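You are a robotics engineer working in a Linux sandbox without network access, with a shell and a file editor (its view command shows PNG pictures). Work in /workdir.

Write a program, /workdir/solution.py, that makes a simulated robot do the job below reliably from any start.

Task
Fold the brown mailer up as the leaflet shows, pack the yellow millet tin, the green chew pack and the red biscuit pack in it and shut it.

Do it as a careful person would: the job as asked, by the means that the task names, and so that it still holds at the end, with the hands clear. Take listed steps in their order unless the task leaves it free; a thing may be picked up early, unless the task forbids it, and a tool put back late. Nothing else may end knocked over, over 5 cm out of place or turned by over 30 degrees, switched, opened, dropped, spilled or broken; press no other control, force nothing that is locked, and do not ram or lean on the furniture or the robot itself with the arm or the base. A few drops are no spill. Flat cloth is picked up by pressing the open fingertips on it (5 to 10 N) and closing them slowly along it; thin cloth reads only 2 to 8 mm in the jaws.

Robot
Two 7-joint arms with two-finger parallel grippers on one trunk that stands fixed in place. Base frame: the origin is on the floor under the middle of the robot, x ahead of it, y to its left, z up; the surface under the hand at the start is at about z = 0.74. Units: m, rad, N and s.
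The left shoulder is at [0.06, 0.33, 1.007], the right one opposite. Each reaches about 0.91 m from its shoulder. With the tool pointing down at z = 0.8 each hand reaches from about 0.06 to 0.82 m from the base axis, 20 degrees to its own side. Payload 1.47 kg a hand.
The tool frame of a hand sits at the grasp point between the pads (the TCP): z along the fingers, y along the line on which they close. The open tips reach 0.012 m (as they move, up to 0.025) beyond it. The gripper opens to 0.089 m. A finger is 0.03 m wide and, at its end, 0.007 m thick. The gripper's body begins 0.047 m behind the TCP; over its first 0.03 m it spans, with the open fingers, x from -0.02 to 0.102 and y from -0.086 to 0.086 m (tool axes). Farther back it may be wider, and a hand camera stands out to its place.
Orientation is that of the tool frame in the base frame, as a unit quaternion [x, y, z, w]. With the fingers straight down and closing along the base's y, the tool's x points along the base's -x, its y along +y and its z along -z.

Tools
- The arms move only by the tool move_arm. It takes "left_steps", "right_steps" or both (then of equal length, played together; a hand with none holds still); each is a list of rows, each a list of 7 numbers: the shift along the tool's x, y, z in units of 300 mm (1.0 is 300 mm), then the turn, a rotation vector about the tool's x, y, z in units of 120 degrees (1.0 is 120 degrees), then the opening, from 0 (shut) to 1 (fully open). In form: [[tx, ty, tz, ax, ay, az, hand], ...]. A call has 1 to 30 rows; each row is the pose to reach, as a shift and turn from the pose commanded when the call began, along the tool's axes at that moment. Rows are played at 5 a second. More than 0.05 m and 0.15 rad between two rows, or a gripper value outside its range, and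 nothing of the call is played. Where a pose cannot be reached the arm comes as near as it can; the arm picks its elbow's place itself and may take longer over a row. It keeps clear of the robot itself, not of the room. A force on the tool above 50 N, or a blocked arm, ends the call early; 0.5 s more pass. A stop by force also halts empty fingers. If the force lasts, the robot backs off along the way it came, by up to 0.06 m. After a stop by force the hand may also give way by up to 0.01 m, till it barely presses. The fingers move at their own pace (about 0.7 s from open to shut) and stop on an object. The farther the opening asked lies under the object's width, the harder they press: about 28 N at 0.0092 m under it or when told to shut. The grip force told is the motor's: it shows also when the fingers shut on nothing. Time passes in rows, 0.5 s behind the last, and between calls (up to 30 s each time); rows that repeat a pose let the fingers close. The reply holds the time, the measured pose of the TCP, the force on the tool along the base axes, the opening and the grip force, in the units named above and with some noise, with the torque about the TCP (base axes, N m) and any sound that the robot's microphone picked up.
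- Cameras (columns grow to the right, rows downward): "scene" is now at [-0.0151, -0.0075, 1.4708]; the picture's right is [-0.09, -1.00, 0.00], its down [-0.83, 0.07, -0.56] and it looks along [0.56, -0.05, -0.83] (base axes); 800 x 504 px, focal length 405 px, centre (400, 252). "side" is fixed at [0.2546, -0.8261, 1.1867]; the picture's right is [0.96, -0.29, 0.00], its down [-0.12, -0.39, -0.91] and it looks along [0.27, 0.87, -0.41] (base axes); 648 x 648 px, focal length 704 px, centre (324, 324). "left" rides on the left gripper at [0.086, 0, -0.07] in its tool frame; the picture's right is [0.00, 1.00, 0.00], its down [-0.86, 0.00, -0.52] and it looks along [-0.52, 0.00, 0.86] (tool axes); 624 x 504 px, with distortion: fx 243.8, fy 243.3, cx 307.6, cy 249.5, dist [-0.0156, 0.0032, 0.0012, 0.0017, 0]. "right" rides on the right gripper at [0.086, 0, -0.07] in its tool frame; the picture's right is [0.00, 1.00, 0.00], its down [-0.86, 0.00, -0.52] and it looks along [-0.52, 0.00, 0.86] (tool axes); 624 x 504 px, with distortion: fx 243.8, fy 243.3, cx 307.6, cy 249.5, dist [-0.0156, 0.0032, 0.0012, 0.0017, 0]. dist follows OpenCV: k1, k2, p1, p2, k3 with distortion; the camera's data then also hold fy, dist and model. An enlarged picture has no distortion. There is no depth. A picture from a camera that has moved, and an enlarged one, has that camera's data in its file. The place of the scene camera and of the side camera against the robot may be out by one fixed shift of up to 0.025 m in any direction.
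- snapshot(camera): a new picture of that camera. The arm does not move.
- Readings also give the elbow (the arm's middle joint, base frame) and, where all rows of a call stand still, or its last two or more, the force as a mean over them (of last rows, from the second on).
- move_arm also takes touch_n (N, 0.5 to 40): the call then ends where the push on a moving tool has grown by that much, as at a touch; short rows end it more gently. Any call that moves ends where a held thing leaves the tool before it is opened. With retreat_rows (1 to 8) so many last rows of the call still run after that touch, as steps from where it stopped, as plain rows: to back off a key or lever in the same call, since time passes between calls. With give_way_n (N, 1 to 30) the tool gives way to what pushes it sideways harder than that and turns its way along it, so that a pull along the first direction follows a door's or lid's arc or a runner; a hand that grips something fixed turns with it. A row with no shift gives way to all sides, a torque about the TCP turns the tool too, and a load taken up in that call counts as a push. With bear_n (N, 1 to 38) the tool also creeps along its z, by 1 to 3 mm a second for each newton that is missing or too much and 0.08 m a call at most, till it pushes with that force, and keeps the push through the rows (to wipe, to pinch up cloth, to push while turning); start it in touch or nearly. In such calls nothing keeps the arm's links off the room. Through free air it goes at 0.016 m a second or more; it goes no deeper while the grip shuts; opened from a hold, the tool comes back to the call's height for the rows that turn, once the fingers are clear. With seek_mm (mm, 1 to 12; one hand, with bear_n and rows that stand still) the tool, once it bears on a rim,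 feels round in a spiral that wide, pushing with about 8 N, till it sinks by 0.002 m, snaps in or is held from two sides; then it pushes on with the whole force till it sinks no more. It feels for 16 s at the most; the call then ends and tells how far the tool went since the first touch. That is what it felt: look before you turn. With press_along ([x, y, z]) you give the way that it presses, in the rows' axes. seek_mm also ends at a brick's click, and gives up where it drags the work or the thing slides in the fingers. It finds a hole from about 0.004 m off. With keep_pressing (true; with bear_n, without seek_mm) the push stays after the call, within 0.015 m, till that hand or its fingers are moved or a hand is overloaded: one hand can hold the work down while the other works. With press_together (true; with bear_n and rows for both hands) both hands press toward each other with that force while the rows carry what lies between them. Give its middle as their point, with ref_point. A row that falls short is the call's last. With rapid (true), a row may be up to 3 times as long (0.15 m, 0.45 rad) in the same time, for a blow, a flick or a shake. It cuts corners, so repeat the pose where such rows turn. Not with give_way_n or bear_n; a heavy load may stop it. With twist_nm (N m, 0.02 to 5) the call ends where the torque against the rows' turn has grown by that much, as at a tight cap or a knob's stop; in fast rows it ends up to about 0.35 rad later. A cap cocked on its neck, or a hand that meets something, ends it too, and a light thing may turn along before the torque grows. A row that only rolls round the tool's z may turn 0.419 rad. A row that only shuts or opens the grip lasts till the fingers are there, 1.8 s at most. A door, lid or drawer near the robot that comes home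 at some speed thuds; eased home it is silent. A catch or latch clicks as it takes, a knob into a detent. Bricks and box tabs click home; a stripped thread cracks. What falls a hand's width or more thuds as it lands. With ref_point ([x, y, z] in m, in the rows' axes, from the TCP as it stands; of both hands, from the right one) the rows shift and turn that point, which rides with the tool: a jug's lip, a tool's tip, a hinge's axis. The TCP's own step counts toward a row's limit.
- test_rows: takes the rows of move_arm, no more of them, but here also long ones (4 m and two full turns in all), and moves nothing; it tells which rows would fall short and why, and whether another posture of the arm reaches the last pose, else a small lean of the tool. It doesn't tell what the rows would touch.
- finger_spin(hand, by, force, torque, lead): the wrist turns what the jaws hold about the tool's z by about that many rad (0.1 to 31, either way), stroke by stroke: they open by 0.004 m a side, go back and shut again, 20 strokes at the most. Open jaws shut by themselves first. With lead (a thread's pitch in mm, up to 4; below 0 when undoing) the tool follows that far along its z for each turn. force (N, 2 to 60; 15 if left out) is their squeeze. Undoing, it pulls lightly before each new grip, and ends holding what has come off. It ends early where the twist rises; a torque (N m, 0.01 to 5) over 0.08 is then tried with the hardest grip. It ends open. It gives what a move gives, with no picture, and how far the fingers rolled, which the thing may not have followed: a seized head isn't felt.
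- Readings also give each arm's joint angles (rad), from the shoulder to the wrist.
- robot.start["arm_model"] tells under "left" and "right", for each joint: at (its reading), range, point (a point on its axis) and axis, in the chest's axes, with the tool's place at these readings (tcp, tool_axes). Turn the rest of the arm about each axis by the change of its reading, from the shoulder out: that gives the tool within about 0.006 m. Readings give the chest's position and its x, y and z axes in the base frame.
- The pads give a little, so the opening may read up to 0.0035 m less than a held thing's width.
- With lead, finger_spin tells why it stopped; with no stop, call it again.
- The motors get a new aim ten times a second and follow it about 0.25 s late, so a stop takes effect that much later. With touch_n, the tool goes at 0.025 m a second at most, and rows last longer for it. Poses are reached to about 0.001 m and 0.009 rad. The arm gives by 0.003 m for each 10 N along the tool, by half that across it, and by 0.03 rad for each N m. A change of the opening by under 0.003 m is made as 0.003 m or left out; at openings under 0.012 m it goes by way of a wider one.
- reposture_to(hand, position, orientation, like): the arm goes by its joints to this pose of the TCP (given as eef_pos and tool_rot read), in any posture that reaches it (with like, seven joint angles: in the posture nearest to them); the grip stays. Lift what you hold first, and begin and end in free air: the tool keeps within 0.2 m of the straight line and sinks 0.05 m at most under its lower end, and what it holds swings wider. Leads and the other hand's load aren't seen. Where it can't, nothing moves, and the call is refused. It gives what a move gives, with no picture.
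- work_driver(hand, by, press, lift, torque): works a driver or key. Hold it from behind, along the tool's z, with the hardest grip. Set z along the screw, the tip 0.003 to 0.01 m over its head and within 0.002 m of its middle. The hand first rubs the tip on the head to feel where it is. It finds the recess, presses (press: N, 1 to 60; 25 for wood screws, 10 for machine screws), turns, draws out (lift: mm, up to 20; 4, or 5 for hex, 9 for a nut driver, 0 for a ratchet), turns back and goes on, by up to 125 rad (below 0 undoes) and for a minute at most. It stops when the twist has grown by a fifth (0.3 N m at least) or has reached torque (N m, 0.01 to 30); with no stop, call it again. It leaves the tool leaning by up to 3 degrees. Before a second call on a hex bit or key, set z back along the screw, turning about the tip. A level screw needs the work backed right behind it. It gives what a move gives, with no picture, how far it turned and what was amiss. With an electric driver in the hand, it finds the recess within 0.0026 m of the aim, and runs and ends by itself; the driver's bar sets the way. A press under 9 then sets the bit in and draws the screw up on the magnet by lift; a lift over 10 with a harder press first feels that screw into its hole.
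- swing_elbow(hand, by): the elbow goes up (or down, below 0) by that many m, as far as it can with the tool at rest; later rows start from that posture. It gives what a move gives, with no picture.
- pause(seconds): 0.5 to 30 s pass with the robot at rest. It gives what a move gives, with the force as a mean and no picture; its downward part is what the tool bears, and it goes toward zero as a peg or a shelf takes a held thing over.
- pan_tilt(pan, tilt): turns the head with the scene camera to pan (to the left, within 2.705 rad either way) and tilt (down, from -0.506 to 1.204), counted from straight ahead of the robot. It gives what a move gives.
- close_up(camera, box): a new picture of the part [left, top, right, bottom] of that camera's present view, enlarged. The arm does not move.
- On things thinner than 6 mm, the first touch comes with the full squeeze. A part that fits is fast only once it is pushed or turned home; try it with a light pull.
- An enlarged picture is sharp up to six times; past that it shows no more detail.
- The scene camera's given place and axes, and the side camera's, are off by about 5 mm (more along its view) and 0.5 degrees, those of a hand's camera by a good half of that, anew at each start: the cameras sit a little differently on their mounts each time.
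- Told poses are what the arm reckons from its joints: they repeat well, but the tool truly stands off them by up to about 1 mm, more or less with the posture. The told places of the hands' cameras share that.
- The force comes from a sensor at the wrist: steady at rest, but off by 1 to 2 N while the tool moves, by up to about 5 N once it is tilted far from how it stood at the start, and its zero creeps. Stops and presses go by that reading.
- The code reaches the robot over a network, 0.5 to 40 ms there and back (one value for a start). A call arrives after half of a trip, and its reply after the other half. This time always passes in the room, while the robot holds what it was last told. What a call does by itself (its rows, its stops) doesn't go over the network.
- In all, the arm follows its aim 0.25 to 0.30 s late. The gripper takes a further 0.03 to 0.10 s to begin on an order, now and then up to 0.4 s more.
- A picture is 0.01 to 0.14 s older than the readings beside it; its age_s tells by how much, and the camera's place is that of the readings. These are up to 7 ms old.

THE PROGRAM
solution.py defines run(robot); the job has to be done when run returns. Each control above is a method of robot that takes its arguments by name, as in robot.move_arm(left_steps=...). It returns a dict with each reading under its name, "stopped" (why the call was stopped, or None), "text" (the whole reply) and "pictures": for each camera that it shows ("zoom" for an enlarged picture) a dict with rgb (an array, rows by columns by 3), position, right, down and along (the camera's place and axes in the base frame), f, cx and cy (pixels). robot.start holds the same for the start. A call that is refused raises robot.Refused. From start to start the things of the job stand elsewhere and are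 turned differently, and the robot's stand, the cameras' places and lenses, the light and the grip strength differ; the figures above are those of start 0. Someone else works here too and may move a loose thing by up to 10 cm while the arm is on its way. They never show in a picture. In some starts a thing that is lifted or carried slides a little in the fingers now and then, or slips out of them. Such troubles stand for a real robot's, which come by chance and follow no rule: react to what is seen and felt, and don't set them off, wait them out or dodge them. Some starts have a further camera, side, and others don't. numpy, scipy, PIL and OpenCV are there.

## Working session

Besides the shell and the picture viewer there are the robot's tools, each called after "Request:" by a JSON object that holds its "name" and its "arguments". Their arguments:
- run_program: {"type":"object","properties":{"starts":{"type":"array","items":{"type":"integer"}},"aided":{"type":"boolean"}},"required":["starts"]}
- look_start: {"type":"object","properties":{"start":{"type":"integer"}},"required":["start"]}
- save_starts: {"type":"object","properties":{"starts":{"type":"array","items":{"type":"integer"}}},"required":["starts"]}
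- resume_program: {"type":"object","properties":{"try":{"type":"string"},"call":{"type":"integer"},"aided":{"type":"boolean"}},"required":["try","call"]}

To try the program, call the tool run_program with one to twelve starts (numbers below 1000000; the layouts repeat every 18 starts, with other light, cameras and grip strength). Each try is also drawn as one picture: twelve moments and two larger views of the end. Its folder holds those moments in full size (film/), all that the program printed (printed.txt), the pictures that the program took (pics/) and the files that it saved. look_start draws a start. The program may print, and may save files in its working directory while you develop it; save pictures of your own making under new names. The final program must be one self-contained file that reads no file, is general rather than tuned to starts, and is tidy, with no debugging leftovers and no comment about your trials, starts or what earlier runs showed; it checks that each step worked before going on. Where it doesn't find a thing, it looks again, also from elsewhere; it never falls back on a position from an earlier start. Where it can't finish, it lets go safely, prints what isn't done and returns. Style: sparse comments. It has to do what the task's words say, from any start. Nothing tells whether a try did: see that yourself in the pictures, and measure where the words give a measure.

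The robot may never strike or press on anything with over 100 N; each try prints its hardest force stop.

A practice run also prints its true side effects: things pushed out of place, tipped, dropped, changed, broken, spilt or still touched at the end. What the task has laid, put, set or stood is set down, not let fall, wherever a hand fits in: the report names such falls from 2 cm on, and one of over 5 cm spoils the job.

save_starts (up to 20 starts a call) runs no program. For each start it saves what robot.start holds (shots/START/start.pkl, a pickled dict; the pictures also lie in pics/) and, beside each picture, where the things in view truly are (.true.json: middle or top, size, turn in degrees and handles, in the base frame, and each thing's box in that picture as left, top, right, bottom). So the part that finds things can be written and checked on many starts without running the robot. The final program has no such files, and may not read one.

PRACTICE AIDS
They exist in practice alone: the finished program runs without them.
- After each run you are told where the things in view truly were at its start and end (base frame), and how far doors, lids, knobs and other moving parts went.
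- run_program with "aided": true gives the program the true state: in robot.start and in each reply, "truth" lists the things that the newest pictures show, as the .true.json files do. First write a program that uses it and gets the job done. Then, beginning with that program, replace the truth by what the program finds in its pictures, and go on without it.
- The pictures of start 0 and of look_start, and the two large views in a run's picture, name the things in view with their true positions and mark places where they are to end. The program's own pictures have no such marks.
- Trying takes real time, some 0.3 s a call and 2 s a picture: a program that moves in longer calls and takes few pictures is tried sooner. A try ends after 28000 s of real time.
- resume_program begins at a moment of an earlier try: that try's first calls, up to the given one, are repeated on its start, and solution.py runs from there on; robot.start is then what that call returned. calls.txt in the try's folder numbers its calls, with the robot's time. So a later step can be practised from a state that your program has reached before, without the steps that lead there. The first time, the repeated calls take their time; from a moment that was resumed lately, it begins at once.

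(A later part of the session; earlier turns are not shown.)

```bash
cd /workdir; ls; ls src dev; wc -l final_v2.py solution.py
```

```text
__pycache__
dev
final_v2.py
geo.py
good_v1.py
mk.sh
out.sh
pics
runs
shots
solution.py
src
src_0520
src_0640
src_old
start0
summ.py
dev:
c1.py
c2.py
clr.py
d1.py
d2.py
disc.py
e1.py
e10.py
e11.py
e2.py
e3.py
e4.py
e5.py
e6.py
e7.py
e8.py
e9.py
edges.py
fm.py
h2.py
harness.py
i1.py
i2.py
i3.py
i4.py
i5.py
i6.py
i7.py
i8.py
i9.py
ik.py
ik2.py
lib0.py
model.py
mont.py
mv.py
off.py
ov.py
p1.py
p9.py
pv.py
pv2.py
pv3.py
r.py
rect.py
res.py
sil.py
slide.py
sub.py
t1.py
t2.py
t3.py
tops.py

src:
10_head.py
20_motion.py
30_blank.py
40_view.py
45_sight.py
50_grips.py
60_fold.py
70_lid.py
80_goods.py
90_job.py
  1507 final_v2.py
  1809 solution.py
  3316 total
```

```bash
cd /workdir; cat src/70_lid.py; cat dev/i9.py; cat dev/p9.py; cat mk.sh
```

```text
class Lid(Folds):
    def fold_wing(self, side):
        crease = Crease((87.4, 58.5, 124), (1, 0, 0), (0, -1, 0))
        self.sweep(side, lambda a: crease.push(a, 45, -270, (75, -a / 25)), 32, 182)

    def fold_flap(self, side):
        """Pinch the tuck flap and turn it about its crease; a mere push would fold the lid instead."""
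        hand, f = self.end(side)
        crease = Crease((48, 59, 177.1), UP, (0, -1, 0))

        def pinch(a, opening=0.0):
            return vec(*crease.at(a, 32), *bearing(turn((1, 0, 0), a) @ attitude(-360, 42), -360), opening)

        self.reach(side, moved(pinch(0, 50), 45, 0, 50))
        hand.go(f, pinch(0, 50), step=15)
        hand.go(f, pinch(0, 12), pinch(0), settle=3)
        self.note(f"flap w={hand.width():.1f}")  # dev
        hand.go(f, *(pinch(a) for a in np.linspace(0, 104, 14)), settle=1)
        self.note("104")  # dev
        hand.go(f, *(pinch(a) for a in np.linspace(104, 55, 7)))
        self.release(side)
        self.note("free")  # dev

    def tuck(self, side):
        """Straddle lid and flap, squeeze the flap in until it clears the front wall, and bring the lid down."""
        lid = Crease((10, 57.5, 67.95), UP, (0, -1, 0))

        def straddle(a, flap, r, lean, gap=0.0):
            ridge = lid.at(a, 109.2)
            front = ridge + r * lid.along(a + flap) + HALF * lid.outward(a + flap)
            across = vec(0, cos(lean), -sin(lean))
            opening = (HALF + gap - (front - ridge) @ lid.outward(a)) / (across @ lid.outward(a))
            return pose(front + across * opening / 2, -360, (0, lean), opening)

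        keys = [(0, 35, 44, 0, 12), (0, 80, 44, 0, 6), (2, 105, 42, 0, 0), (12, 114, 42, 0, 0), (34, 114, 40, 0, 0),
                (57, 114, 40, -23, 0), (67, 110, 38, -23, 0)]
        self.reach(side, moved(straddle(*keys[0]), dz=20), 260)
        self.confirm()
        hand, f = self.end(side)
        for start, goal in zip(keys, keys[1:]):
            hand.go(f, *(straddle(*key) for key in np.linspace(start, goal, 7)[1:]), step=8, settle=1)
            self.note(f"tuck {goal[:2]} w={hand.width():.1f}")  # dev
        last = straddle(*keys[-1])
        back = last[:3] + attitude(*last[3:6]) @ vec(0, -last[6] / 2, 0)
        r = (back - lid.point) @ lid.along(67)
        for a in (69, 78, 86, 92):
            hand.go(f, pose(lid.at(a, r, HALF), -360, opening=58, point=(0, -29, 0)), step=5, settle=1)
            self.note(f"down {a}")  # dev
        self.let_go(side)
        self.note("free")  # dev

    def press_lid(self, side):
        hand, f = self.end(side)
        self.reach(side, pose((0, -38, 105), -360), 0)
        hand.go(f, pose((0, -38, 68), -360), step=5, settle=2)
        self.note(f"press z={hand.felt(f)[2]:.1f}")  # dev
        hand.go(f, pose((0, -38, 90), -360), pose((0, -38, 240), -360), step=20)

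    def lid_down(self):
        """From the front a half shut lid has the outline of a shut one, so a hand looks at it from the side."""
        hand = self.rig.hands[RIGHT]
        self.reach(RIGHT, pose((230, 0, 280), -360, (15, 0), SPAN), 230)
        match = Match(self.hand_view(hand), {**self.state, "lid": 90.0, "flap": 90.0})
        seen = match.fit(("lid", "flap"), self.edge)
        self.saw(match, seen, ("lid", "flap"))  # dev
        self.state["lid"] = seen["lid"]
        self.park(RIGHT)
        return seen["lid"] > 82 and seen["flap"] > 65

def run(robot):
    j=make(robot); hand=j.rig.hands[RIGHT]
    lid = Crease((10, 57.5, 67.95), UP, (0, -1, 0))
    def straddle(a, flap, r, lean, gap=0.0):
        ridge = lid.at(a, 109.2)
        front = ridge + r * lid.along(a + flap) + HALF * lid.outward(a + flap)
        across = vec(0, cos(lean), -sin(lean))
        opening = (HALF + gap - (front - ridge) @ lid.outward(a)) / (across @ lid.outward(a))
        return pose(front + across * opening / 2, -360, (0, lean), opening)
    s=straddle(0, 80, 44, 0, 6); p=hand.measured(s[6]); yaw=wrap(p[3]+360); o=p[:3]-rz(yaw)@s[:3]
    f=Frame(*o[:2],yaw); hand.aim=f.to_base(s); hand.aim[3]=p[3]
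    j.frame=f=Frame(*f.world((0,-SHIFT,0))[:2],yaw)
    def say(t):
        A=j.spy.ang; T=j.spy.frame(); rot,sh=placements(A)['flap']; tip=rot@vec(0,292,0)+sh
        rot,sh=placements(A)['front']; top=rot@vec(0,-122.3,2*HALF)+sh
        builtins.print(f"{t} d={f.local(T.origin)[1]:.1f} lid={A['lid']:.0f} flap={A['flap']:.0f} tip={(tip-top)[1:]} w={hand.width():.1f}/{hand.aim[6]:.1f} e={(hand.felt(f)-hand.at(f))[1:3]} F={hand.force(f)[1:]}", [f"{k[0]}-{short(k[1])}{v:.0f}" for k,v in hand_card(hand.measured(),T,A).items() if v<2])
    keys=KEYS
    for start, goal in zip(keys, keys[1:]):
        rows=np.linspace(start, goal, 7)[1:]
        for part in (np.split(rows,FINE) if goal[0]>FROM else [rows]):
            hand.go(f, *(straddle(*key) for key in part), step=8, settle=1); say(f"{part[-1][0]:.0f},{part[-1][1]:.0f}")
    last = straddle(*keys[-1]); back = last[:3] + attitude(*last[3:6]) @ vec(0, -last[6] / 2, 0); r = (back - lid.point) @ lid.along(keys[-1][0])
    for a in DOWN:
        hand.go(f, pose(lid.at(a, r, HALF), -360, opening=58, point=(0, -29, 0)), step=5, settle=1); say(f"down {a}")
    j.let_go(RIGHT); say('free')

SHIFT=0; FINE=6; FROM=60; DOWN=(69, 78, 86, 92)
KEYS=[(0, 80, 44, 0, 6), (2, 105, 42, 0, 0), (12, 114, 42, 0, 0), (34, 114, 40, 0, 0), (57, 114, 40, -23, 0), (67, 110, 38, -23, 0)]
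#!/bin/bash
# no args: the final program; "dev [files]": with the logging harness
cd /workdir
if [ -n "$1" ]; then shift; cat src/*.py dev/model.py dev/harness.py dev/h2.py "$@" > solution.py; else cat src/*.py | grep -v '# dev$' > solution.py; fi
python3 -m py_compile solution.py && wc -l solution.py
```

```bash
cd /workdir; ls runs | tail -5; cat runs/086*/printed.txt | head -40; cat > dev/p9.py <<'E'

SHIFT=0; FINE=3; FROM=50; DOWN=(69, 78, 86, 92)
KEYS=[(0, 80, 44, 0, 6), (2, 105, 42, 0, 0), (12, 114, 42, 0, 0), (34, 114, 40, 0, 0), (55, 120, 40, -23, 0), (67, 118, 38, -23, 0)]
E
./mk.sh dev dev/i9.py dev/p9.py
```

```text
084_start642
084_start753
084_start864
085_start412
086_start412
2,105 d=2.4 lid=4 flap=100 tip=[46.2 96.5] w=42.8/42.4 e=[0.2 1.2] F=[-0.8  0.8] ['tip-lid2', 'tip-flap0']
12,114 d=2.4 lid=12 flap=110 tip=[34.5 76.1] w=42.3/41.3 e=[0.1 1.2] F=[0.3 0.8] ['tip-lid2', 'tip-flap0']
34,114 d=2.4 lid=29 flap=112 tip=[17.  48.8] w=46.8/46.5 e=[1.6 3.5] F=[0.8 2.8] ['tip-lid0', 'tip-flap0']
57,114 d=3.5 lid=53 flap=113 tip=[6.7 5.5] w=46.5/46.5 e=[0.9 1.4] F=[0.4 0.2] ['tip-lid0', 'tip-flap0']
59,113 d=3.5 lid=55 flap=112 tip=[5.3 2.4] w=46.5/47.3 e=[0.  1.9] F=[-1.1  1.6] ['tip-lid0', 'tip-flap0']
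60,113 d=5.4 lid=58 flap=109 tip=[ 1.8 -1. ] w=48.4/48.2 e=[0.3 1.3] F=[-1.3  1.4] ['tip-lid0', 'tip-flap0']
62,112 d=6.1 lid=60 flap=107 tip=[ 0.4 -5.2] w=48.4/49.1 e=[-0.5  1.1] F=[-1.7  1. ] ['tip-lid0', 'tip-flap0']
64,111 d=6.4 lid=61 flap=106 tip=[ 0.2 -6.4] w=51.2/50.1 e=[0.6 1.3] F=[-0.3  0.8] ['tip-lid0', 'tip-flap0']
65,111 d=6.0 lid=62 flap=106 tip=[ 0.4 -9.7] w=52.4/51.2 e=[0.3 0.5] F=[ 1.5 -0.7] ['tip-lid0', 'tip-flap0']
67,110 d=6.0 lid=64 flap=105 tip=[  0. -13.] w=52.1/52.3 e=[-0.   1.3] F=[-0.9  1.1] ['tip-lid0', 'tip-flap0']
down 69 d=4.2 lid=65 flap=105 tip=[  0.2 -14.1] w=58.5/58.0 e=[0.8 1.6] F=[0.9 1.4] ['tip-lid0']
down 78 d=4.2 lid=74 flap=101 tip=[  0.6 -32. ] w=58.5/58.0 e=[0.5 1.3] F=[-0.1  0.6] ['tip-lid0']
down 86 d=4.2 lid=83 flap=96 tip=[  0.8 -47.9] w=58.5/58.0 e=[0.1 1.1] F=[-0.   0.3] ['tip-lid0']
down 92 d=4.2 lid=90 flap=90 tip=[  1.  -61.1] w=58.0/58.0 e=[0.5 0.2] F=[-0.3 -0.7] ['tip-lid0']
free d=4.2 lid=90 flap=90 tip=[  1.  -61.1] w=58.0/58.0 e=[0.8 0.4] F=[ 0.3 -3.1] []
1809 solution.py
```

Request:
{"name": "resume_program", "arguments": {"try": "084_start412", "call": 416, "aided": true}}

```text
start 412: the program ran to its end; ended at 833 s after 14 calls; force stops 0; side effects: none; picture: runs/087_start412/film.png
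truly, at the start (base frame, m): brown mailer middle [0.572, 0.004, 0.741], turned -102.0 degrees; yellow millet tin middle [0.634, 0.356, 0.748], turned -116.0 degrees; brown mailer inside top [0.576, 0.003, 0.743], turned -102.0 degrees; green chew pack middle [0.595, -0.295, 0.748], turned -119.0 degrees; red biscuit pack middle [0.776, -0.224, 0.748], turned 151.0 degrees; brown mailer right front ear middle [0.461, -0.095, 0.741], turned to -0.0 degrees (shut 90.0, open 0.0); brown mailer right inner wall middle [0.53, -0.195, 0.741], turned to 0.0 degrees (shut 90.0, open 0.0); brown mailer right wall top middle [0.537, -0.16, 0.741], turned to 0.0 degrees (shut 90.0, open 0.0); brown mailer right outer wall middle [0.545, -0.125, 0.741], turned to -0.0 degrees (shut 90.0, open 0.0); brown mailer left front ear middle [0.511, 0.14, 0.741], turned to -0.0 degrees (shut 90.0, open 0.0); brown mailer front wall middle [0.485, 0.022, 0.741], turned to 0.0 degrees (shut 90.0, open 0.0); brown mailer right back ear middle [0.634, -0.132, 0.741], turned to 0.0 degrees (shut 90.0, open 0.0); brown mailer left outer wall middle [0.6, 0.132, 0.741], turned to -0.0 degrees (shut 90.0, open 0.0); brown mailer left wall top middle [0.607, 0.168, 0.741], turned to 0.0 degrees (shut 90.0, open 0.0); brown mailer left inner wall middle [0.615, 0.203, 0.741], turned to 0.0 degrees (shut 90.0, open 0.0); brown mailer back wall middle [0.66, -0.015, 0.741], turned to -0.0 degrees (shut 90.0, open 0.0)
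truly, at the end (base frame, m): brown mailer middle [0.514, -0.001, 0.741], turned -89.0 degrees; yellow millet tin middle [0.511, 0.054, 0.751], turned 61.0 degrees; green chew pack middle [0.511, -0.062, 0.751], turned 0.0 degrees; red biscuit pack middle [0.511, -0.01, 0.751], turned 0.0 degrees; brown mailer lid middle [0.515, -0.001, 0.808], turned to 88.1 degrees (shut 90.0, open 0.0); brown mailer tuck flap middle [0.46, -0.001, 0.779], turned to 91.5 degrees (shut 90.0, open 0.0); brown mailer front wall middle [0.457, -0.001, 0.774], turned to 89.3 degrees (shut 90.0, open 0.0); brown mailer right wall top middle [0.516, -0.096, 0.808], turned to 89.8 degrees (shut 90.0, open 0.0); brown mailer right lid wing middle [0.515, -0.087, 0.784], turned to 90.4 degrees (shut 90.0, open 0.0); brown mailer right front ear middle [0.484, -0.096, 0.773], turned to 89.5 degrees (shut 90.0, open 0.0); brown mailer right inner wall middle [0.516, -0.092, 0.775], turned to 89.6 degrees (shut 90.0, open 0.0); brown mailer back wall middle [0.57, 0.0, 0.775], turned to 91.1 degrees (shut 90.0, open 0.0); brown mailer left wall top middle [0.513, 0.095, 0.808], turned to 89.8 degrees (shut 90.0, open 0.0); brown mailer right outer wall middle [0.516, -0.099, 0.775], turned to 89.6 degrees (shut 90.0, open 0.0); brown mailer left lid wing middle [0.513, 0.087, 0.784], turned to 89.5 degrees (shut 90.0, open 0.0); brown mailer left inner wall middle [0.513, 0.091, 0.775], turned to 89.6 degrees (shut 90.0, open 0.0)
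truly, parts that move: brown mailer right front ear turns from 90 (shut) to 0 (open) degrees: -0 at the start, -0 to 89.5 on the way, 89.5 at the end; brown mailer right inner wall turns from 90 (shut) to 0 (open) degrees: 0 at the start, 0 to 89.6 on the way, 89.6 at the end; brown mailer right wall top turns from 90 (shut) to 0 (open) degrees: 0 at the start, 0 to 89.8 on the way, 89.8 at the end; brown mailer right outer wall turns from 90 (shut) to 0 (open) degrees: -0 at the start, -0 to 89.6 on the way, 89.6 at the end; brown mailer left front ear turns from 90 (shut) to 0 (open) degrees: -0 at the start, -0 to -0 on the way, -0 at the end; brown mailer front wall turns from 90 (shut) to 0 (open) degrees: 0 at the start, 0 to 90.1 on the way, 89.3 at the end; brown mailer right back ear turns from 90 (shut) to 0 (open) degrees: 0 at the start, 0 to 89.5 on the way, 89.5 at the end; brown mailer left outer wall turns from 90 (shut) to 0 (open) degrees: -0 at the start, -0 to -0 on the way, -0 at the end
2,105 d=2.4 lid=4 flap=100 tip=[45.8 96.8] w=42.3/42.4 e=[-0.1  1.5] F=[-0.5  0.6] ['tip-lid1', 'tip-flap0']
12,114 d=2.4 lid=11 flap=110 tip=[35.1 76.4] w=42.3/41.3 e=[0.6 1.4] F=[0.1 0.8] ['tip-lid2', 'tip-flap0']
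34,114 d=2.4 lid=29 flap=113 tip=[17.7 48.5] w=46.5/46.5 e=[1.8 3.2] F=[1.  2.4] ['tip-lid0', 'tip-flap0']
41,116 d=2.4 lid=37 flap=114 tip=[13.4 34. ] w=46.5/45.5 e=[0.5 1.6] F=[-0.7  2. ] ['tip-lid0', 'tip-flap0']
48,118 d=2.5 lid=44 flap=116 tip=[11.6 20.7] w=45.1/44.5 e=[-0.1  1.3] F=[0.1 0.6] ['tip-lid0', 'tip-flap0']
55,120 d=7.1 lid=52 flap=114 tip=[7.9 6.7] w=44.8/43.4 e=[1.2 0.9] F=[ 0.2 -0.2] ['tip-lid0', 'tip-flap0']
59,119 d=7.5 lid=57 flap=113 tip=[ 6.2 -0.7] w=44.8/45.1 e=[0.3 1.9] F=[-1.9  2. ] ['tip-lid0', 'tip-flap0']
63,119 d=10.4 lid=62 flap=108 tip=[ 1.3 -9.7] w=46.8/47.1 e=[0.4 1. ] F=[-1.  1.] ['tip-lid0', 'tip-flap0']
67,118 d=11.4 lid=66 flap=105 tip=[  0.3 -15.5] w=50.1/49.6 e=[0.5 1.1] F=[-0.7  0.9] ['tip-lid0', 'tip-flap0']
down 69 d=9.2 lid=68 flap=104 tip=[  0.2 -19.4] w=56.3/58.0 e=[1.  0.6] F=[1.6 0.5] ['tip-lid0']
down 78 d=9.2 lid=76 flap=101 tip=[  0.5 -35.1] w=59.1/58.0 e=[0.2 0.4] F=[-0.4  0.5] ['tip-lid0']
down 86 d=9.2 lid=83 flap=96 tip=[  0.7 -48.5] w=59.1/58.0 e=[0.6 0.8] F=[-0.1 -0.4] ['tip-lid0']
down 92 d=9.2 lid=88 flap=92 tip=[  0.9 -57.8] w=59.1/58.0 e=[1.2 1.2] F=[0.4 0.7] ['tip-lid0']
free d=9.2 lid=88 flap=92 tip=[  0.8 -58. ] w=59.1/58.0 e=[ 0.9 -0. ] F=[ 0.1 -2.5] []
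```

```bash
cd /workdir; cat > dev/p9.py <<'E'

SHIFT=0; FINE=3; FROM=50; DOWN=(69, 78, 86, 92)
KEYS=[(0, 80, 44, 0, 6), (2, 105, 42, 0, 0), (12, 120, 42, 0, 0), (34, 124, 40, 0, 0), (57, 120, 40, -23, 0), (67, 116, 38, -23, 0)]
E
./mk.sh dev dev/i9.py dev/p9.py
```

```text
1809 solution.py
```

Request:
{"name": "resume_program", "arguments": {"try": "084_start412", "call": 416, "aided": true}}

```text
start 412: the program ran to its end; ended at 831 s after 14 calls; force stops 0; side effects: none; picture: runs/088_start412/film.png
truly, at the start (base frame, m): brown mailer middle [0.572, 0.004, 0.741], turned -102.0 degrees; yellow millet tin middle [0.634, 0.356, 0.748], turned -116.0 degrees; brown mailer inside top [0.576, 0.003, 0.743], turned -102.0 degrees; green chew pack middle [0.595, -0.295, 0.748], turned -119.0 degrees; red biscuit pack middle [0.776, -0.224, 0.748], turned 151.0 degrees; brown mailer right front ear middle [0.461, -0.095, 0.741], turned to -0.0 degrees (shut 90.0, open 0.0); brown mailer right inner wall middle [0.53, -0.195, 0.741], turned to 0.0 degrees (shut 90.0, open 0.0); brown mailer right wall top middle [0.537, -0.16, 0.741], turned to 0.0 degrees (shut 90.0, open 0.0); brown mailer right outer wall middle [0.545, -0.125, 0.741], turned to -0.0 degrees (shut 90.0, open 0.0); brown mailer left front ear middle [0.511, 0.14, 0.741], turned to -0.0 degrees (shut 90.0, open 0.0); brown mailer front wall middle [0.485, 0.022, 0.741], turned to 0.0 degrees (shut 90.0, open 0.0); brown mailer right back ear middle [0.634, -0.132, 0.741], turned to 0.0 degrees (shut 90.0, open 0.0); brown mailer left outer wall middle [0.6, 0.132, 0.741], turned to -0.0 degrees (shut 90.0, open 0.0); brown mailer left wall top middle [0.607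, 0.168, 0.741], turned to 0.0 degrees (shut 90.0, open 0.0); brown mailer left inner wall middle [0.615, 0.203, 0.741], turned to 0.0 degrees (shut 90.0, open 0.0); brown mailer back wall middle [0.66, -0.015, 0.741], turned to -0.0 degrees (shut 90.0, open 0.0)
truly, at the end (base frame, m): brown mailer middle [0.511, 0.0, 0.741], turned -89.0 degrees; yellow millet tin middle [0.508, 0.053, 0.751], turned 61.0 degrees; green chew pack middle [0.508, -0.062, 0.751], turned 0.0 degrees; red biscuit pack middle [0.508, -0.01, 0.751], turned 0.0 degrees; brown mailer lid middle [0.511, 0.0, 0.808], turned to 88.3 degrees (shut 90.0, open 0.0); brown mailer tuck flap middle [0.457, -0.001, 0.779], turned to 91.4 degrees (shut 90.0, open 0.0); brown mailer front wall middle [0.454, -0.001, 0.774], turned to 89.2 degrees (shut 90.0, open 0.0); brown mailer right wall top middle [0.512, -0.096, 0.808], turned to 89.8 degrees (shut 90.0, open 0.0); brown mailer right lid wing middle [0.512, -0.087, 0.784], turned to 90.4 degrees (shut 90.0, open 0.0); brown mailer right front ear middle [0.481, -0.096, 0.773], turned to 89.5 degrees (shut 90.0, open 0.0); brown mailer right inner wall middle [0.512, -0.092, 0.775], turned to 89.6 degrees (shut 90.0, open 0.0); brown mailer back wall middle [0.567, 0.001, 0.775], turned to 91.1 degrees (shut 90.0, open 0.0); brown mailer left wall top middle [0.509, 0.095, 0.808], turned to 89.8 degrees (shut 90.0, open 0.0); brown mailer right outer wall middle [0.513, -0.099, 0.775], turned to 89.6 degrees (shut 90.0, open 0.0); brown mailer left lid wing middle [0.509, 0.087, 0.784], turned to 89.5 degrees (shut 90.0, open 0.0); brown mailer left inner wall middle [0.509, 0.091, 0.775], turned to 89.6 degrees (shut 90.0, open 0.0)
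truly, parts that move: brown mailer right front ear turns from 90 (shut) to 0 (open) degrees: -0 at the start, -0 to 89.5 on the way, 89.5 at the end; brown mailer right inner wall turns from 90 (shut) to 0 (open) degrees: 0 at the start, 0 to 89.6 on the way, 89.6 at the end; brown mailer right wall top turns from 90 (shut) to 0 (open) degrees: 0 at the start, 0 to 89.8 on the way, 89.8 at the end; brown mailer right outer wall turns from 90 (shut) to 0 (open) degrees: -0 at the start, -0 to 89.6 on the way, 89.6 at the end; brown mailer left front ear turns from 90 (shut) to 0 (open) degrees: -0 at the start, -0 to -0 on the way, -0 at the end; brown mailer front wall turns from 90 (shut) to 0 (open) degrees: 0 at the start, 0 to 90.1 on the way, 89.2 at the end; brown mailer right back ear turns from 90 (shut) to 0 (open) degrees: 0 at the start, 0 to 89.5 on the way, 89.5 at the end; brown mailer left outer wall turns from 90 (shut) to 0 (open) degrees: -0 at the start, -0 to -0 on the way, -0 at the end
2,105 d=2.4 lid=4 flap=100 tip=[45.8 96.8] w=42.3/42.4 e=[-0.1  1.5] F=[-0.5  0.6] ['tip-lid1', 'tip-flap0']
12,120 d=2.4 lid=11 flap=116 tip=[40.  72.3] w=39.5/39.4 e=[0.7 1.6] F=[0.2 0.3] ['tip-lid0', 'tip-flap0']
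34,124 d=2.4 lid=28 flap=123 tip=[26.6 43.3] w=41.7/42.7 e=[2.2 4.1] F=[1.  3.6] ['tip-lid0', 'tip-flap0']
42,123 d=2.4 lid=36 flap=122 tip=[20.5 31.4] w=44.0/43.3 e=[1.5 1.9] F=[1.2 0.9] ['tip-lid0', 'tip-flap0']
49,121 d=2.0 lid=44 flap=122 tip=[17.  18.8] w=43.7/43.9 e=[1.1 2. ] F=[1.5 0.6] ['tip-lid0', 'tip-flap0']
57,120 d=2.2 lid=53 flap=122 tip=[15.3  5.1] w=43.7/44.4 e=[1.  1.4] F=[ 0.4 -0.2] ['tip-lid0', 'tip-flap0']
60,119 d=3.1 lid=56 flap=116 tip=[9.8 1. ] w=47.6/46.1 e=[-0.2  1.9] F=[-1.2  1.8] ['tip-lid0', 'tip-flap0']
64,117 d=4.4 lid=60 flap=115 tip=[ 8.8 -7.6] w=47.6/48.1 e=[0.4 1.1] F=[-1.3  1.4] ['tip-lid0', 'tip-flap0']
67,116 d=7.5 lid=64 flap=108 tip=[  2.  -13.7] w=51.2/50.4 e=[-0.   1.1] F=[-1.3  0.9] ['tip-lid0', 'tip-flap0']
down 69 d=5.5 lid=66 flap=105 tip=[  0.3 -16.6] w=56.3/58.0 e=[0.9 1. ] F=[ 2.2 -0.2] ['tip-lid0']
down 78 d=5.5 lid=75 flap=101 tip=[  0.5 -33.5] w=59.1/58.0 e=[-0.2  0.5] F=[0.4 0.5] ['tip-lid0']
down 86 d=5.5 lid=83 flap=96 tip=[  0.8 -47.7] w=59.1/58.0 e=[0.4 0.9] F=[-0.1  0.6] ['tip-lid0']
down 92 d=5.5 lid=88 flap=91 tip=[  1.  -58.4] w=59.1/58.0 e=[-0.2  1.3] F=[0.3 0.9] ['tip-lid0']
free d=5.5 lid=88 flap=91 tip=[  1.  -58.4] w=59.1/58.0 e=[0.4 0.3] F=[ 0.4 -2.6] []
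```

```bash
cd /workdir; sed -i 's/SHIFT=0/SHIFT=5/' dev/p9.py; ./mk.sh dev dev/i9.py dev/p9.py
```

```text
1809 solution.py
```

Request:
{"name": "resume_program", "arguments": {"try": "084_start412", "call": 416, "aided": true}}

```text
start 412: the program ran to its end; ended at 832 s after 14 calls; force stops 0; side effects: none; picture: runs/089_start412/film.png
truly, at the start (base frame, m): brown mailer middle [0.572, 0.004, 0.741], turned -102.0 degrees; yellow millet tin middle [0.634, 0.356, 0.748], turned -116.0 degrees; brown mailer inside top [0.576, 0.003, 0.743], turned -102.0 degrees; green chew pack middle [0.595, -0.295, 0.748], turned -119.0 degrees; red biscuit pack middle [0.776, -0.224, 0.748], turned 151.0 degrees; brown mailer right front ear middle [0.461, -0.095, 0.741], turned to -0.0 degrees (shut 90.0, open 0.0); brown mailer right inner wall middle [0.53, -0.195, 0.741], turned to 0.0 degrees (shut 90.0, open 0.0); brown mailer right wall top middle [0.537, -0.16, 0.741], turned to 0.0 degrees (shut 90.0, open 0.0); brown mailer right outer wall middle [0.545, -0.125, 0.741], turned to -0.0 degrees (shut 90.0, open 0.0); brown mailer left front ear middle [0.511, 0.14, 0.741], turned to -0.0 degrees (shut 90.0, open 0.0); brown mailer front wall middle [0.485, 0.022, 0.741], turned to 0.0 degrees (shut 90.0, open 0.0); brown mailer right back ear middle [0.634, -0.132, 0.741], turned to 0.0 degrees (shut 90.0, open 0.0); brown mailer left outer wall middle [0.6, 0.132, 0.741], turned to -0.0 degrees (shut 90.0, open 0.0); brown mailer left wall top middle [0.607, 0.168, 0.741], turned to 0.0 degrees (shut 90.0, open 0.0); brown mailer left inner wall middle [0.615, 0.203, 0.741], turned to 0.0 degrees (shut 90.0, open 0.0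); brown mailer back wall middle [0.66, -0.015, 0.741], turned to -0.0 degrees (shut 90.0, open 0.0)
truly, at the end (base frame, m): brown mailer middle [0.51, -0.001, 0.741], turned -89.0 degrees; yellow millet tin middle [0.506, 0.053, 0.751], turned 61.0 degrees; green chew pack middle [0.507, -0.062, 0.751], turned 1.0 degrees; red biscuit pack middle [0.506, -0.009, 0.751], turned 0.0 degrees; brown mailer lid middle [0.51, -0.001, 0.808], turned to 88.7 degrees (shut 90.0, open 0.0); brown mailer tuck flap middle [0.456, -0.001, 0.778], turned to 90.9 degrees (shut 90.0, open 0.0); brown mailer front wall middle [0.453, -0.002, 0.774], turned to 89.2 degrees (shut 90.0, open 0.0); brown mailer right wall top middle [0.511, -0.096, 0.808], turned to 89.8 degrees (shut 90.0, open 0.0); brown mailer right lid wing middle [0.511, -0.087, 0.783], turned to 90.4 degrees (shut 90.0, open 0.0); brown mailer right front ear middle [0.479, -0.096, 0.773], turned to 89.5 degrees (shut 90.0, open 0.0); brown mailer right inner wall middle [0.511, -0.092, 0.775], turned to 89.6 degrees (shut 90.0, open 0.0); brown mailer left wall top middle [0.508, 0.095, 0.808], turned to 89.8 degrees (shut 90.0, open 0.0); brown mailer back wall middle [0.565, 0.0, 0.775], turned to 91.2 degrees (shut 90.0, open 0.0); brown mailer right outer wall middle [0.511, -0.099, 0.775], turned to 89.6 degrees (shut 90.0, open 0.0); brown mailer left lid wing middle [0.508, 0.087, 0.783], turned to 89.5 degrees (shut 90.0, open 0.0); brown mailer left inner wall middle [0.508, 0.091, 0.775], turned to 89.6 degrees (shut 90.0, open 0.0)
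truly, parts that move: brown mailer right front ear turns from 90 (shut) to 0 (open) degrees: -0 at the start, -0 to 89.5 on the way, 89.5 at the end; brown mailer right inner wall turns from 90 (shut) to 0 (open) degrees: 0 at the start, 0 to 89.6 on the way, 89.6 at the end; brown mailer right wall top turns from 90 (shut) to 0 (open) degrees: 0 at the start, 0 to 89.8 on the way, 89.8 at the end; brown mailer right outer wall turns from 90 (shut) to 0 (open) degrees: -0 at the start, -0 to 89.6 on the way, 89.6 at the end; brown mailer left front ear turns from 90 (shut) to 0 (open) degrees: -0 at the start, -0 to -0 on the way, -0 at the end; brown mailer front wall turns from 90 (shut) to 0 (open) degrees: 0 at the start, 0 to 90.1 on the way, 89.2 at the end; brown mailer right back ear turns from 90 (shut) to 0 (open) degrees: 0 at the start, 0 to 89.5 on the way, 89.5 at the end; brown mailer left outer wall turns from 90 (shut) to 0 (open) degrees: -0 at the start, -0 to -0 on the way, -0 at the end
2,105 d=7.4 lid=6 flap=98 tip=[41.  96.5] w=42.3/42.4 e=[-0.1  1.2] F=[-0.6  0.5] ['tip-lid0', 'tip-flap0']
12,120 d=7.4 lid=13 flap=113 tip=[34.6 71.8] w=40.0/39.4 e=[1.2 1.5] F=[0.5 1. ] ['tip-lid0', 'tip-flap0']
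34,124 d=7.4 lid=32 flap=115 tip=[17.3 41.8] w=44.5/42.7 e=[1.5 3.5] F=[0.7 2.4] ['tip-lid0', 'tip-flap0']
42,123 d=7.4 lid=40 flap=115 tip=[12.4 27.5] w=44.0/43.3 e=[0.8 1.4] F=[1.7 0.1] ['tip-lid0', 'tip-flap0']
49,121 d=7.4 lid=48 flap=115 tip=[ 9.7 14.6] w=44.0/43.9 e=[0.8 0.9] F=[1.1 0.5] ['tip-lid0', 'tip-flap0']
57,120 d=7.3 lid=56 flap=114 tip=[7.3 1.1] w=44.0/44.4 e=[0.6 0.8] F=[-0.1  0.8] ['tip-lid0', 'tip-flap0']
60,119 d=9.1 lid=59 flap=109 tip=[ 2.3 -4.5] w=45.9/46.1 e=[0.  0.9] F=[0.6 0.2] ['tip-lid0', 'tip-flap0']
64,117 d=11.1 lid=63 flap=106 tip=[  0.1 -10.2] w=48.7/48.1 e=[0.9 0.6] F=[ 0.3 -1.2] ['tip-lid0', 'tip-flap0']
67,116 d=11.1 lid=65 flap=105 tip=[  0.3 -14.5] w=49.3/50.4 e=[0.7 2.1] F=[0.1 1.4] ['tip-lid0', 'tip-flap0']
down 69 d=9.4 lid=67 flap=104 tip=[  0.4 -17.7] w=58.5/58.0 e=[0.7 1.4] F=[1.  0.3] ['tip-lid0']
down 78 d=9.4 lid=75 flap=101 tip=[  0.5 -33.9] w=58.5/58.0 e=[0.6 1.2] F=[1.  0.3] ['tip-lid0']
down 86 d=9.4 lid=83 flap=96 tip=[  0.9 -47.9] w=58.5/58.0 e=[0.6 1.3] F=[0.3 0. ] ['tip-lid0']
down 92 d=9.4 lid=89 flap=91 tip=[  1.  -59.4] w=58.5/58.0 e=[0.4 1.1] F=[0.1 0.2] ['tip-lid0']
free d=9.4 lid=89 flap=91 tip=[  0.9 -59.4] w=58.5/58.0 e=[0.2 0.5] F=[ 0.3 -2.4] []
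```

```bash
cd /workdir; sed -i 's/SHIFT=5/SHIFT=-7/' dev/p9.py; ./mk.sh dev dev/i9.py dev/p9.py
```

```text
1809 solution.py
```

Request:
{"name": "resume_program", "arguments": {"try": "084_start412", "call": 416, "aided": true}}

```text
start 412: the program ran to its end; ended at 832 s after 14 calls; force stops 0; side effects: none; picture: runs/090_start412/film.png
truly, at the start (base frame, m): brown mailer middle [0.572, 0.004, 0.741], turned -102.0 degrees; yellow millet tin middle [0.634, 0.356, 0.748], turned -116.0 degrees; brown mailer inside top [0.576, 0.003, 0.743], turned -102.0 degrees; green chew pack middle [0.595, -0.295, 0.748], turned -119.0 degrees; red biscuit pack middle [0.776, -0.224, 0.748], turned 151.0 degrees; brown mailer right front ear middle [0.461, -0.095, 0.741], turned to -0.0 degrees (shut 90.0, open 0.0); brown mailer right inner wall middle [0.53, -0.195, 0.741], turned to 0.0 degrees (shut 90.0, open 0.0); brown mailer right wall top middle [0.537, -0.16, 0.741], turned to 0.0 degrees (shut 90.0, open 0.0); brown mailer right outer wall middle [0.545, -0.125, 0.741], turned to -0.0 degrees (shut 90.0, open 0.0); brown mailer left front ear middle [0.511, 0.14, 0.741], turned to -0.0 degrees (shut 90.0, open 0.0); brown mailer front wall middle [0.485, 0.022, 0.741], turned to 0.0 degrees (shut 90.0, open 0.0); brown mailer right back ear middle [0.634, -0.132, 0.741], turned to 0.0 degrees (shut 90.0, open 0.0); brown mailer left outer wall middle [0.6, 0.132, 0.741], turned to -0.0 degrees (shut 90.0, open 0.0); brown mailer left wall top middle [0.607, 0.168, 0.741], turned to 0.0 degrees (shut 90.0, open 0.0); brown mailer left inner wall middle [0.615, 0.203, 0.741], turned to 0.0 degrees (shut 90.0, open 0.0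); brown mailer back wall middle [0.66, -0.015, 0.741], turned to -0.0 degrees (shut 90.0, open 0.0)
truly, at the end (base frame, m): brown mailer middle [0.51, -0.001, 0.741], turned -89.0 degrees; yellow millet tin middle [0.507, 0.052, 0.751], turned 61.0 degrees; green chew pack middle [0.507, -0.061, 0.751], turned 0.0 degrees; red biscuit pack middle [0.506, -0.01, 0.751], turned 0.0 degrees; brown mailer lid middle [0.51, -0.001, 0.808], turned to 88.4 degrees (shut 90.0, open 0.0); brown mailer tuck flap middle [0.456, -0.001, 0.779], turned to 91.3 degrees (shut 90.0, open 0.0); brown mailer front wall middle [0.453, -0.001, 0.774], turned to 89.3 degrees (shut 90.0, open 0.0); brown mailer right wall top middle [0.511, -0.096, 0.808], turned to 89.8 degrees (shut 90.0, open 0.0); brown mailer right lid wing middle [0.511, -0.088, 0.784], turned to 90.4 degrees (shut 90.0, open 0.0); brown mailer back wall middle [0.566, 0.0, 0.775], turned to 91.1 degrees (shut 90.0, open 0.0); brown mailer right inner wall middle [0.511, -0.092, 0.775], turned to 89.6 degrees (shut 90.0, open 0.0); brown mailer right front ear middle [0.479, -0.096, 0.773], turned to 89.5 degrees (shut 90.0, open 0.0); brown mailer left wall top middle [0.509, 0.094, 0.808], turned to 89.7 degrees (shut 90.0, open 0.0); brown mailer right outer wall middle [0.511, -0.099, 0.775], turned to 89.6 degrees (shut 90.0, open 0.0); brown mailer left lid wing middle [0.509, 0.086, 0.784], turned to 89.5 degrees (shut 90.0, open 0.0); brown mailer left inner wall middle [0.509, 0.091, 0.775], turned to 89.6 degrees (shut 90.0, open 0.0)
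truly, parts that move: brown mailer right front ear turns from 90 (shut) to 0 (open) degrees: -0 at the start, -0 to 89.5 on the way, 89.5 at the end; brown mailer right inner wall turns from 90 (shut) to 0 (open) degrees: 0 at the start, 0 to 89.6 on the way, 89.6 at the end; brown mailer right wall top turns from 90 (shut) to 0 (open) degrees: 0 at the start, 0 to 89.8 on the way, 89.8 at the end; brown mailer right outer wall turns from 90 (shut) to 0 (open) degrees: -0 at the start, -0 to 89.6 on the way, 89.6 at the end; brown mailer left front ear turns from 90 (shut) to 0 (open) degrees: -0 at the start, -0 to -0 on the way, -0 at the end; brown mailer front wall turns from 90 (shut) to 0 (open) degrees: 0 at the start, 0 to 90.1 on the way, 89.3 at the end; brown mailer right back ear turns from 90 (shut) to 0 (open) degrees: 0 at the start, 0 to 89.5 on the way, 89.5 at the end; brown mailer left outer wall turns from 90 (shut) to 0 (open) degrees: -0 at the start, -0 to -0 on the way, -0 at the end
2,105 d=-4.6 lid=2 flap=104 tip=[50.4 95.7] w=42.8/42.4 e=[0.  1.3] F=[-1.  1.] ['tip-flap0']
12,120 d=-4.6 lid=8 flap=120 tip=[46.8 72. ] w=40.0/39.4 e=[-0.3  1.1] F=[ 0.3 -0.1] ['tip-lid1', 'tip-flap0']
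34,124 d=-5.0 lid=22 flap=128 tip=[36.3 48.2] w=41.7/42.7 e=[2.4 4.2] F=[1.8 3.6] ['tip-lid0', 'tip-flap0']
42,123 d=-5.5 lid=30 flap=129 tip=[31.2 38.5] w=43.7/43.3 e=[2.2 3.3] F=[0.9 2.3] ['tip-lid0', 'tip-flap0']
49,121 d=-5.5 lid=39 flap=129 tip=[26.3 25. ] w=43.7/43.9 e=[1.2 2. ] F=[1.8 1.5] ['tip-lid0', 'tip-flap0']
57,120 d=-5.5 lid=48 flap=129 tip=[23.8 12.4] w=43.7/44.4 e=[1.3 2.2] F=[0.5 2.2] ['tip-lid0', 'tip-flap0']
60,119 d=-5.0 lid=51 flap=128 tip=[21.6  8. ] w=45.9/46.1 e=[1.  2.7] F=[-0.4  3. ] ['tip-lid0', 'tip-flap0']
64,117 d=-2.6 lid=54 flap=120 tip=[14.   2.8] w=53.5/48.1 e=[0.5 1.9] F=[2.1 1. ] ['tip-lid0', 'tip-flap1']
67,116 d=-2.8 lid=59 flap=123 tip=[17.1 -5.1] w=50.1/50.4 e=[0.2 2.5] F=[-1.5  2.9] ['tip-lid0', 'tip-flap1']
down 69 d=-2.6 lid=60 flap=106 tip=[-0.  -4.2] w=59.1/58.0 e=[1.7 2.9] F=[1.1 2.4] ['tip-lid0']
down 78 d=-2.6 lid=70 flap=104 tip=[  0.4 -24.1] w=59.1/58.0 e=[1.5 2.6] F=[0.9 1.4] ['tip-lid0']
down 86 d=-2.6 lid=80 flap=98 tip=[  0.7 -43.6] w=59.1/58.0 e=[0.9 1.8] F=[-0.   1.1] ['tip-lid0', 'tip-flap1']
down 92 d=-2.0 lid=88 flap=91 tip=[  0.9 -58.6] w=56.3/58.0 e=[0.6 1. ] F=[0.2 0.7] ['tip-front1', 'tip-lid0', 'tip-flap0']
free d=-2.0 lid=88 flap=91 tip=[  0.9 -58.6] w=56.3/58.0 e=[ 0.  -0.1] F=[ 0.4 -2.4] []
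```

```bash
cd /workdir; cat > dev/p9.py <<'E'

SHIFT=-7; FINE=3; FROM=60; DOWN=(72, 79, 86, 92)
KEYS=[(0, 80, 44, 0, 6), (2, 105, 42, 0, 0), (12, 120, 42, 0, 0), (34, 124, 40, 0, 0), (57, 121, 40, -23, 0), (70, 115, 34, -23, 0)]
E
./mk.sh dev dev/i9.py dev/p9.py
```

```text
1809 solution.py
```

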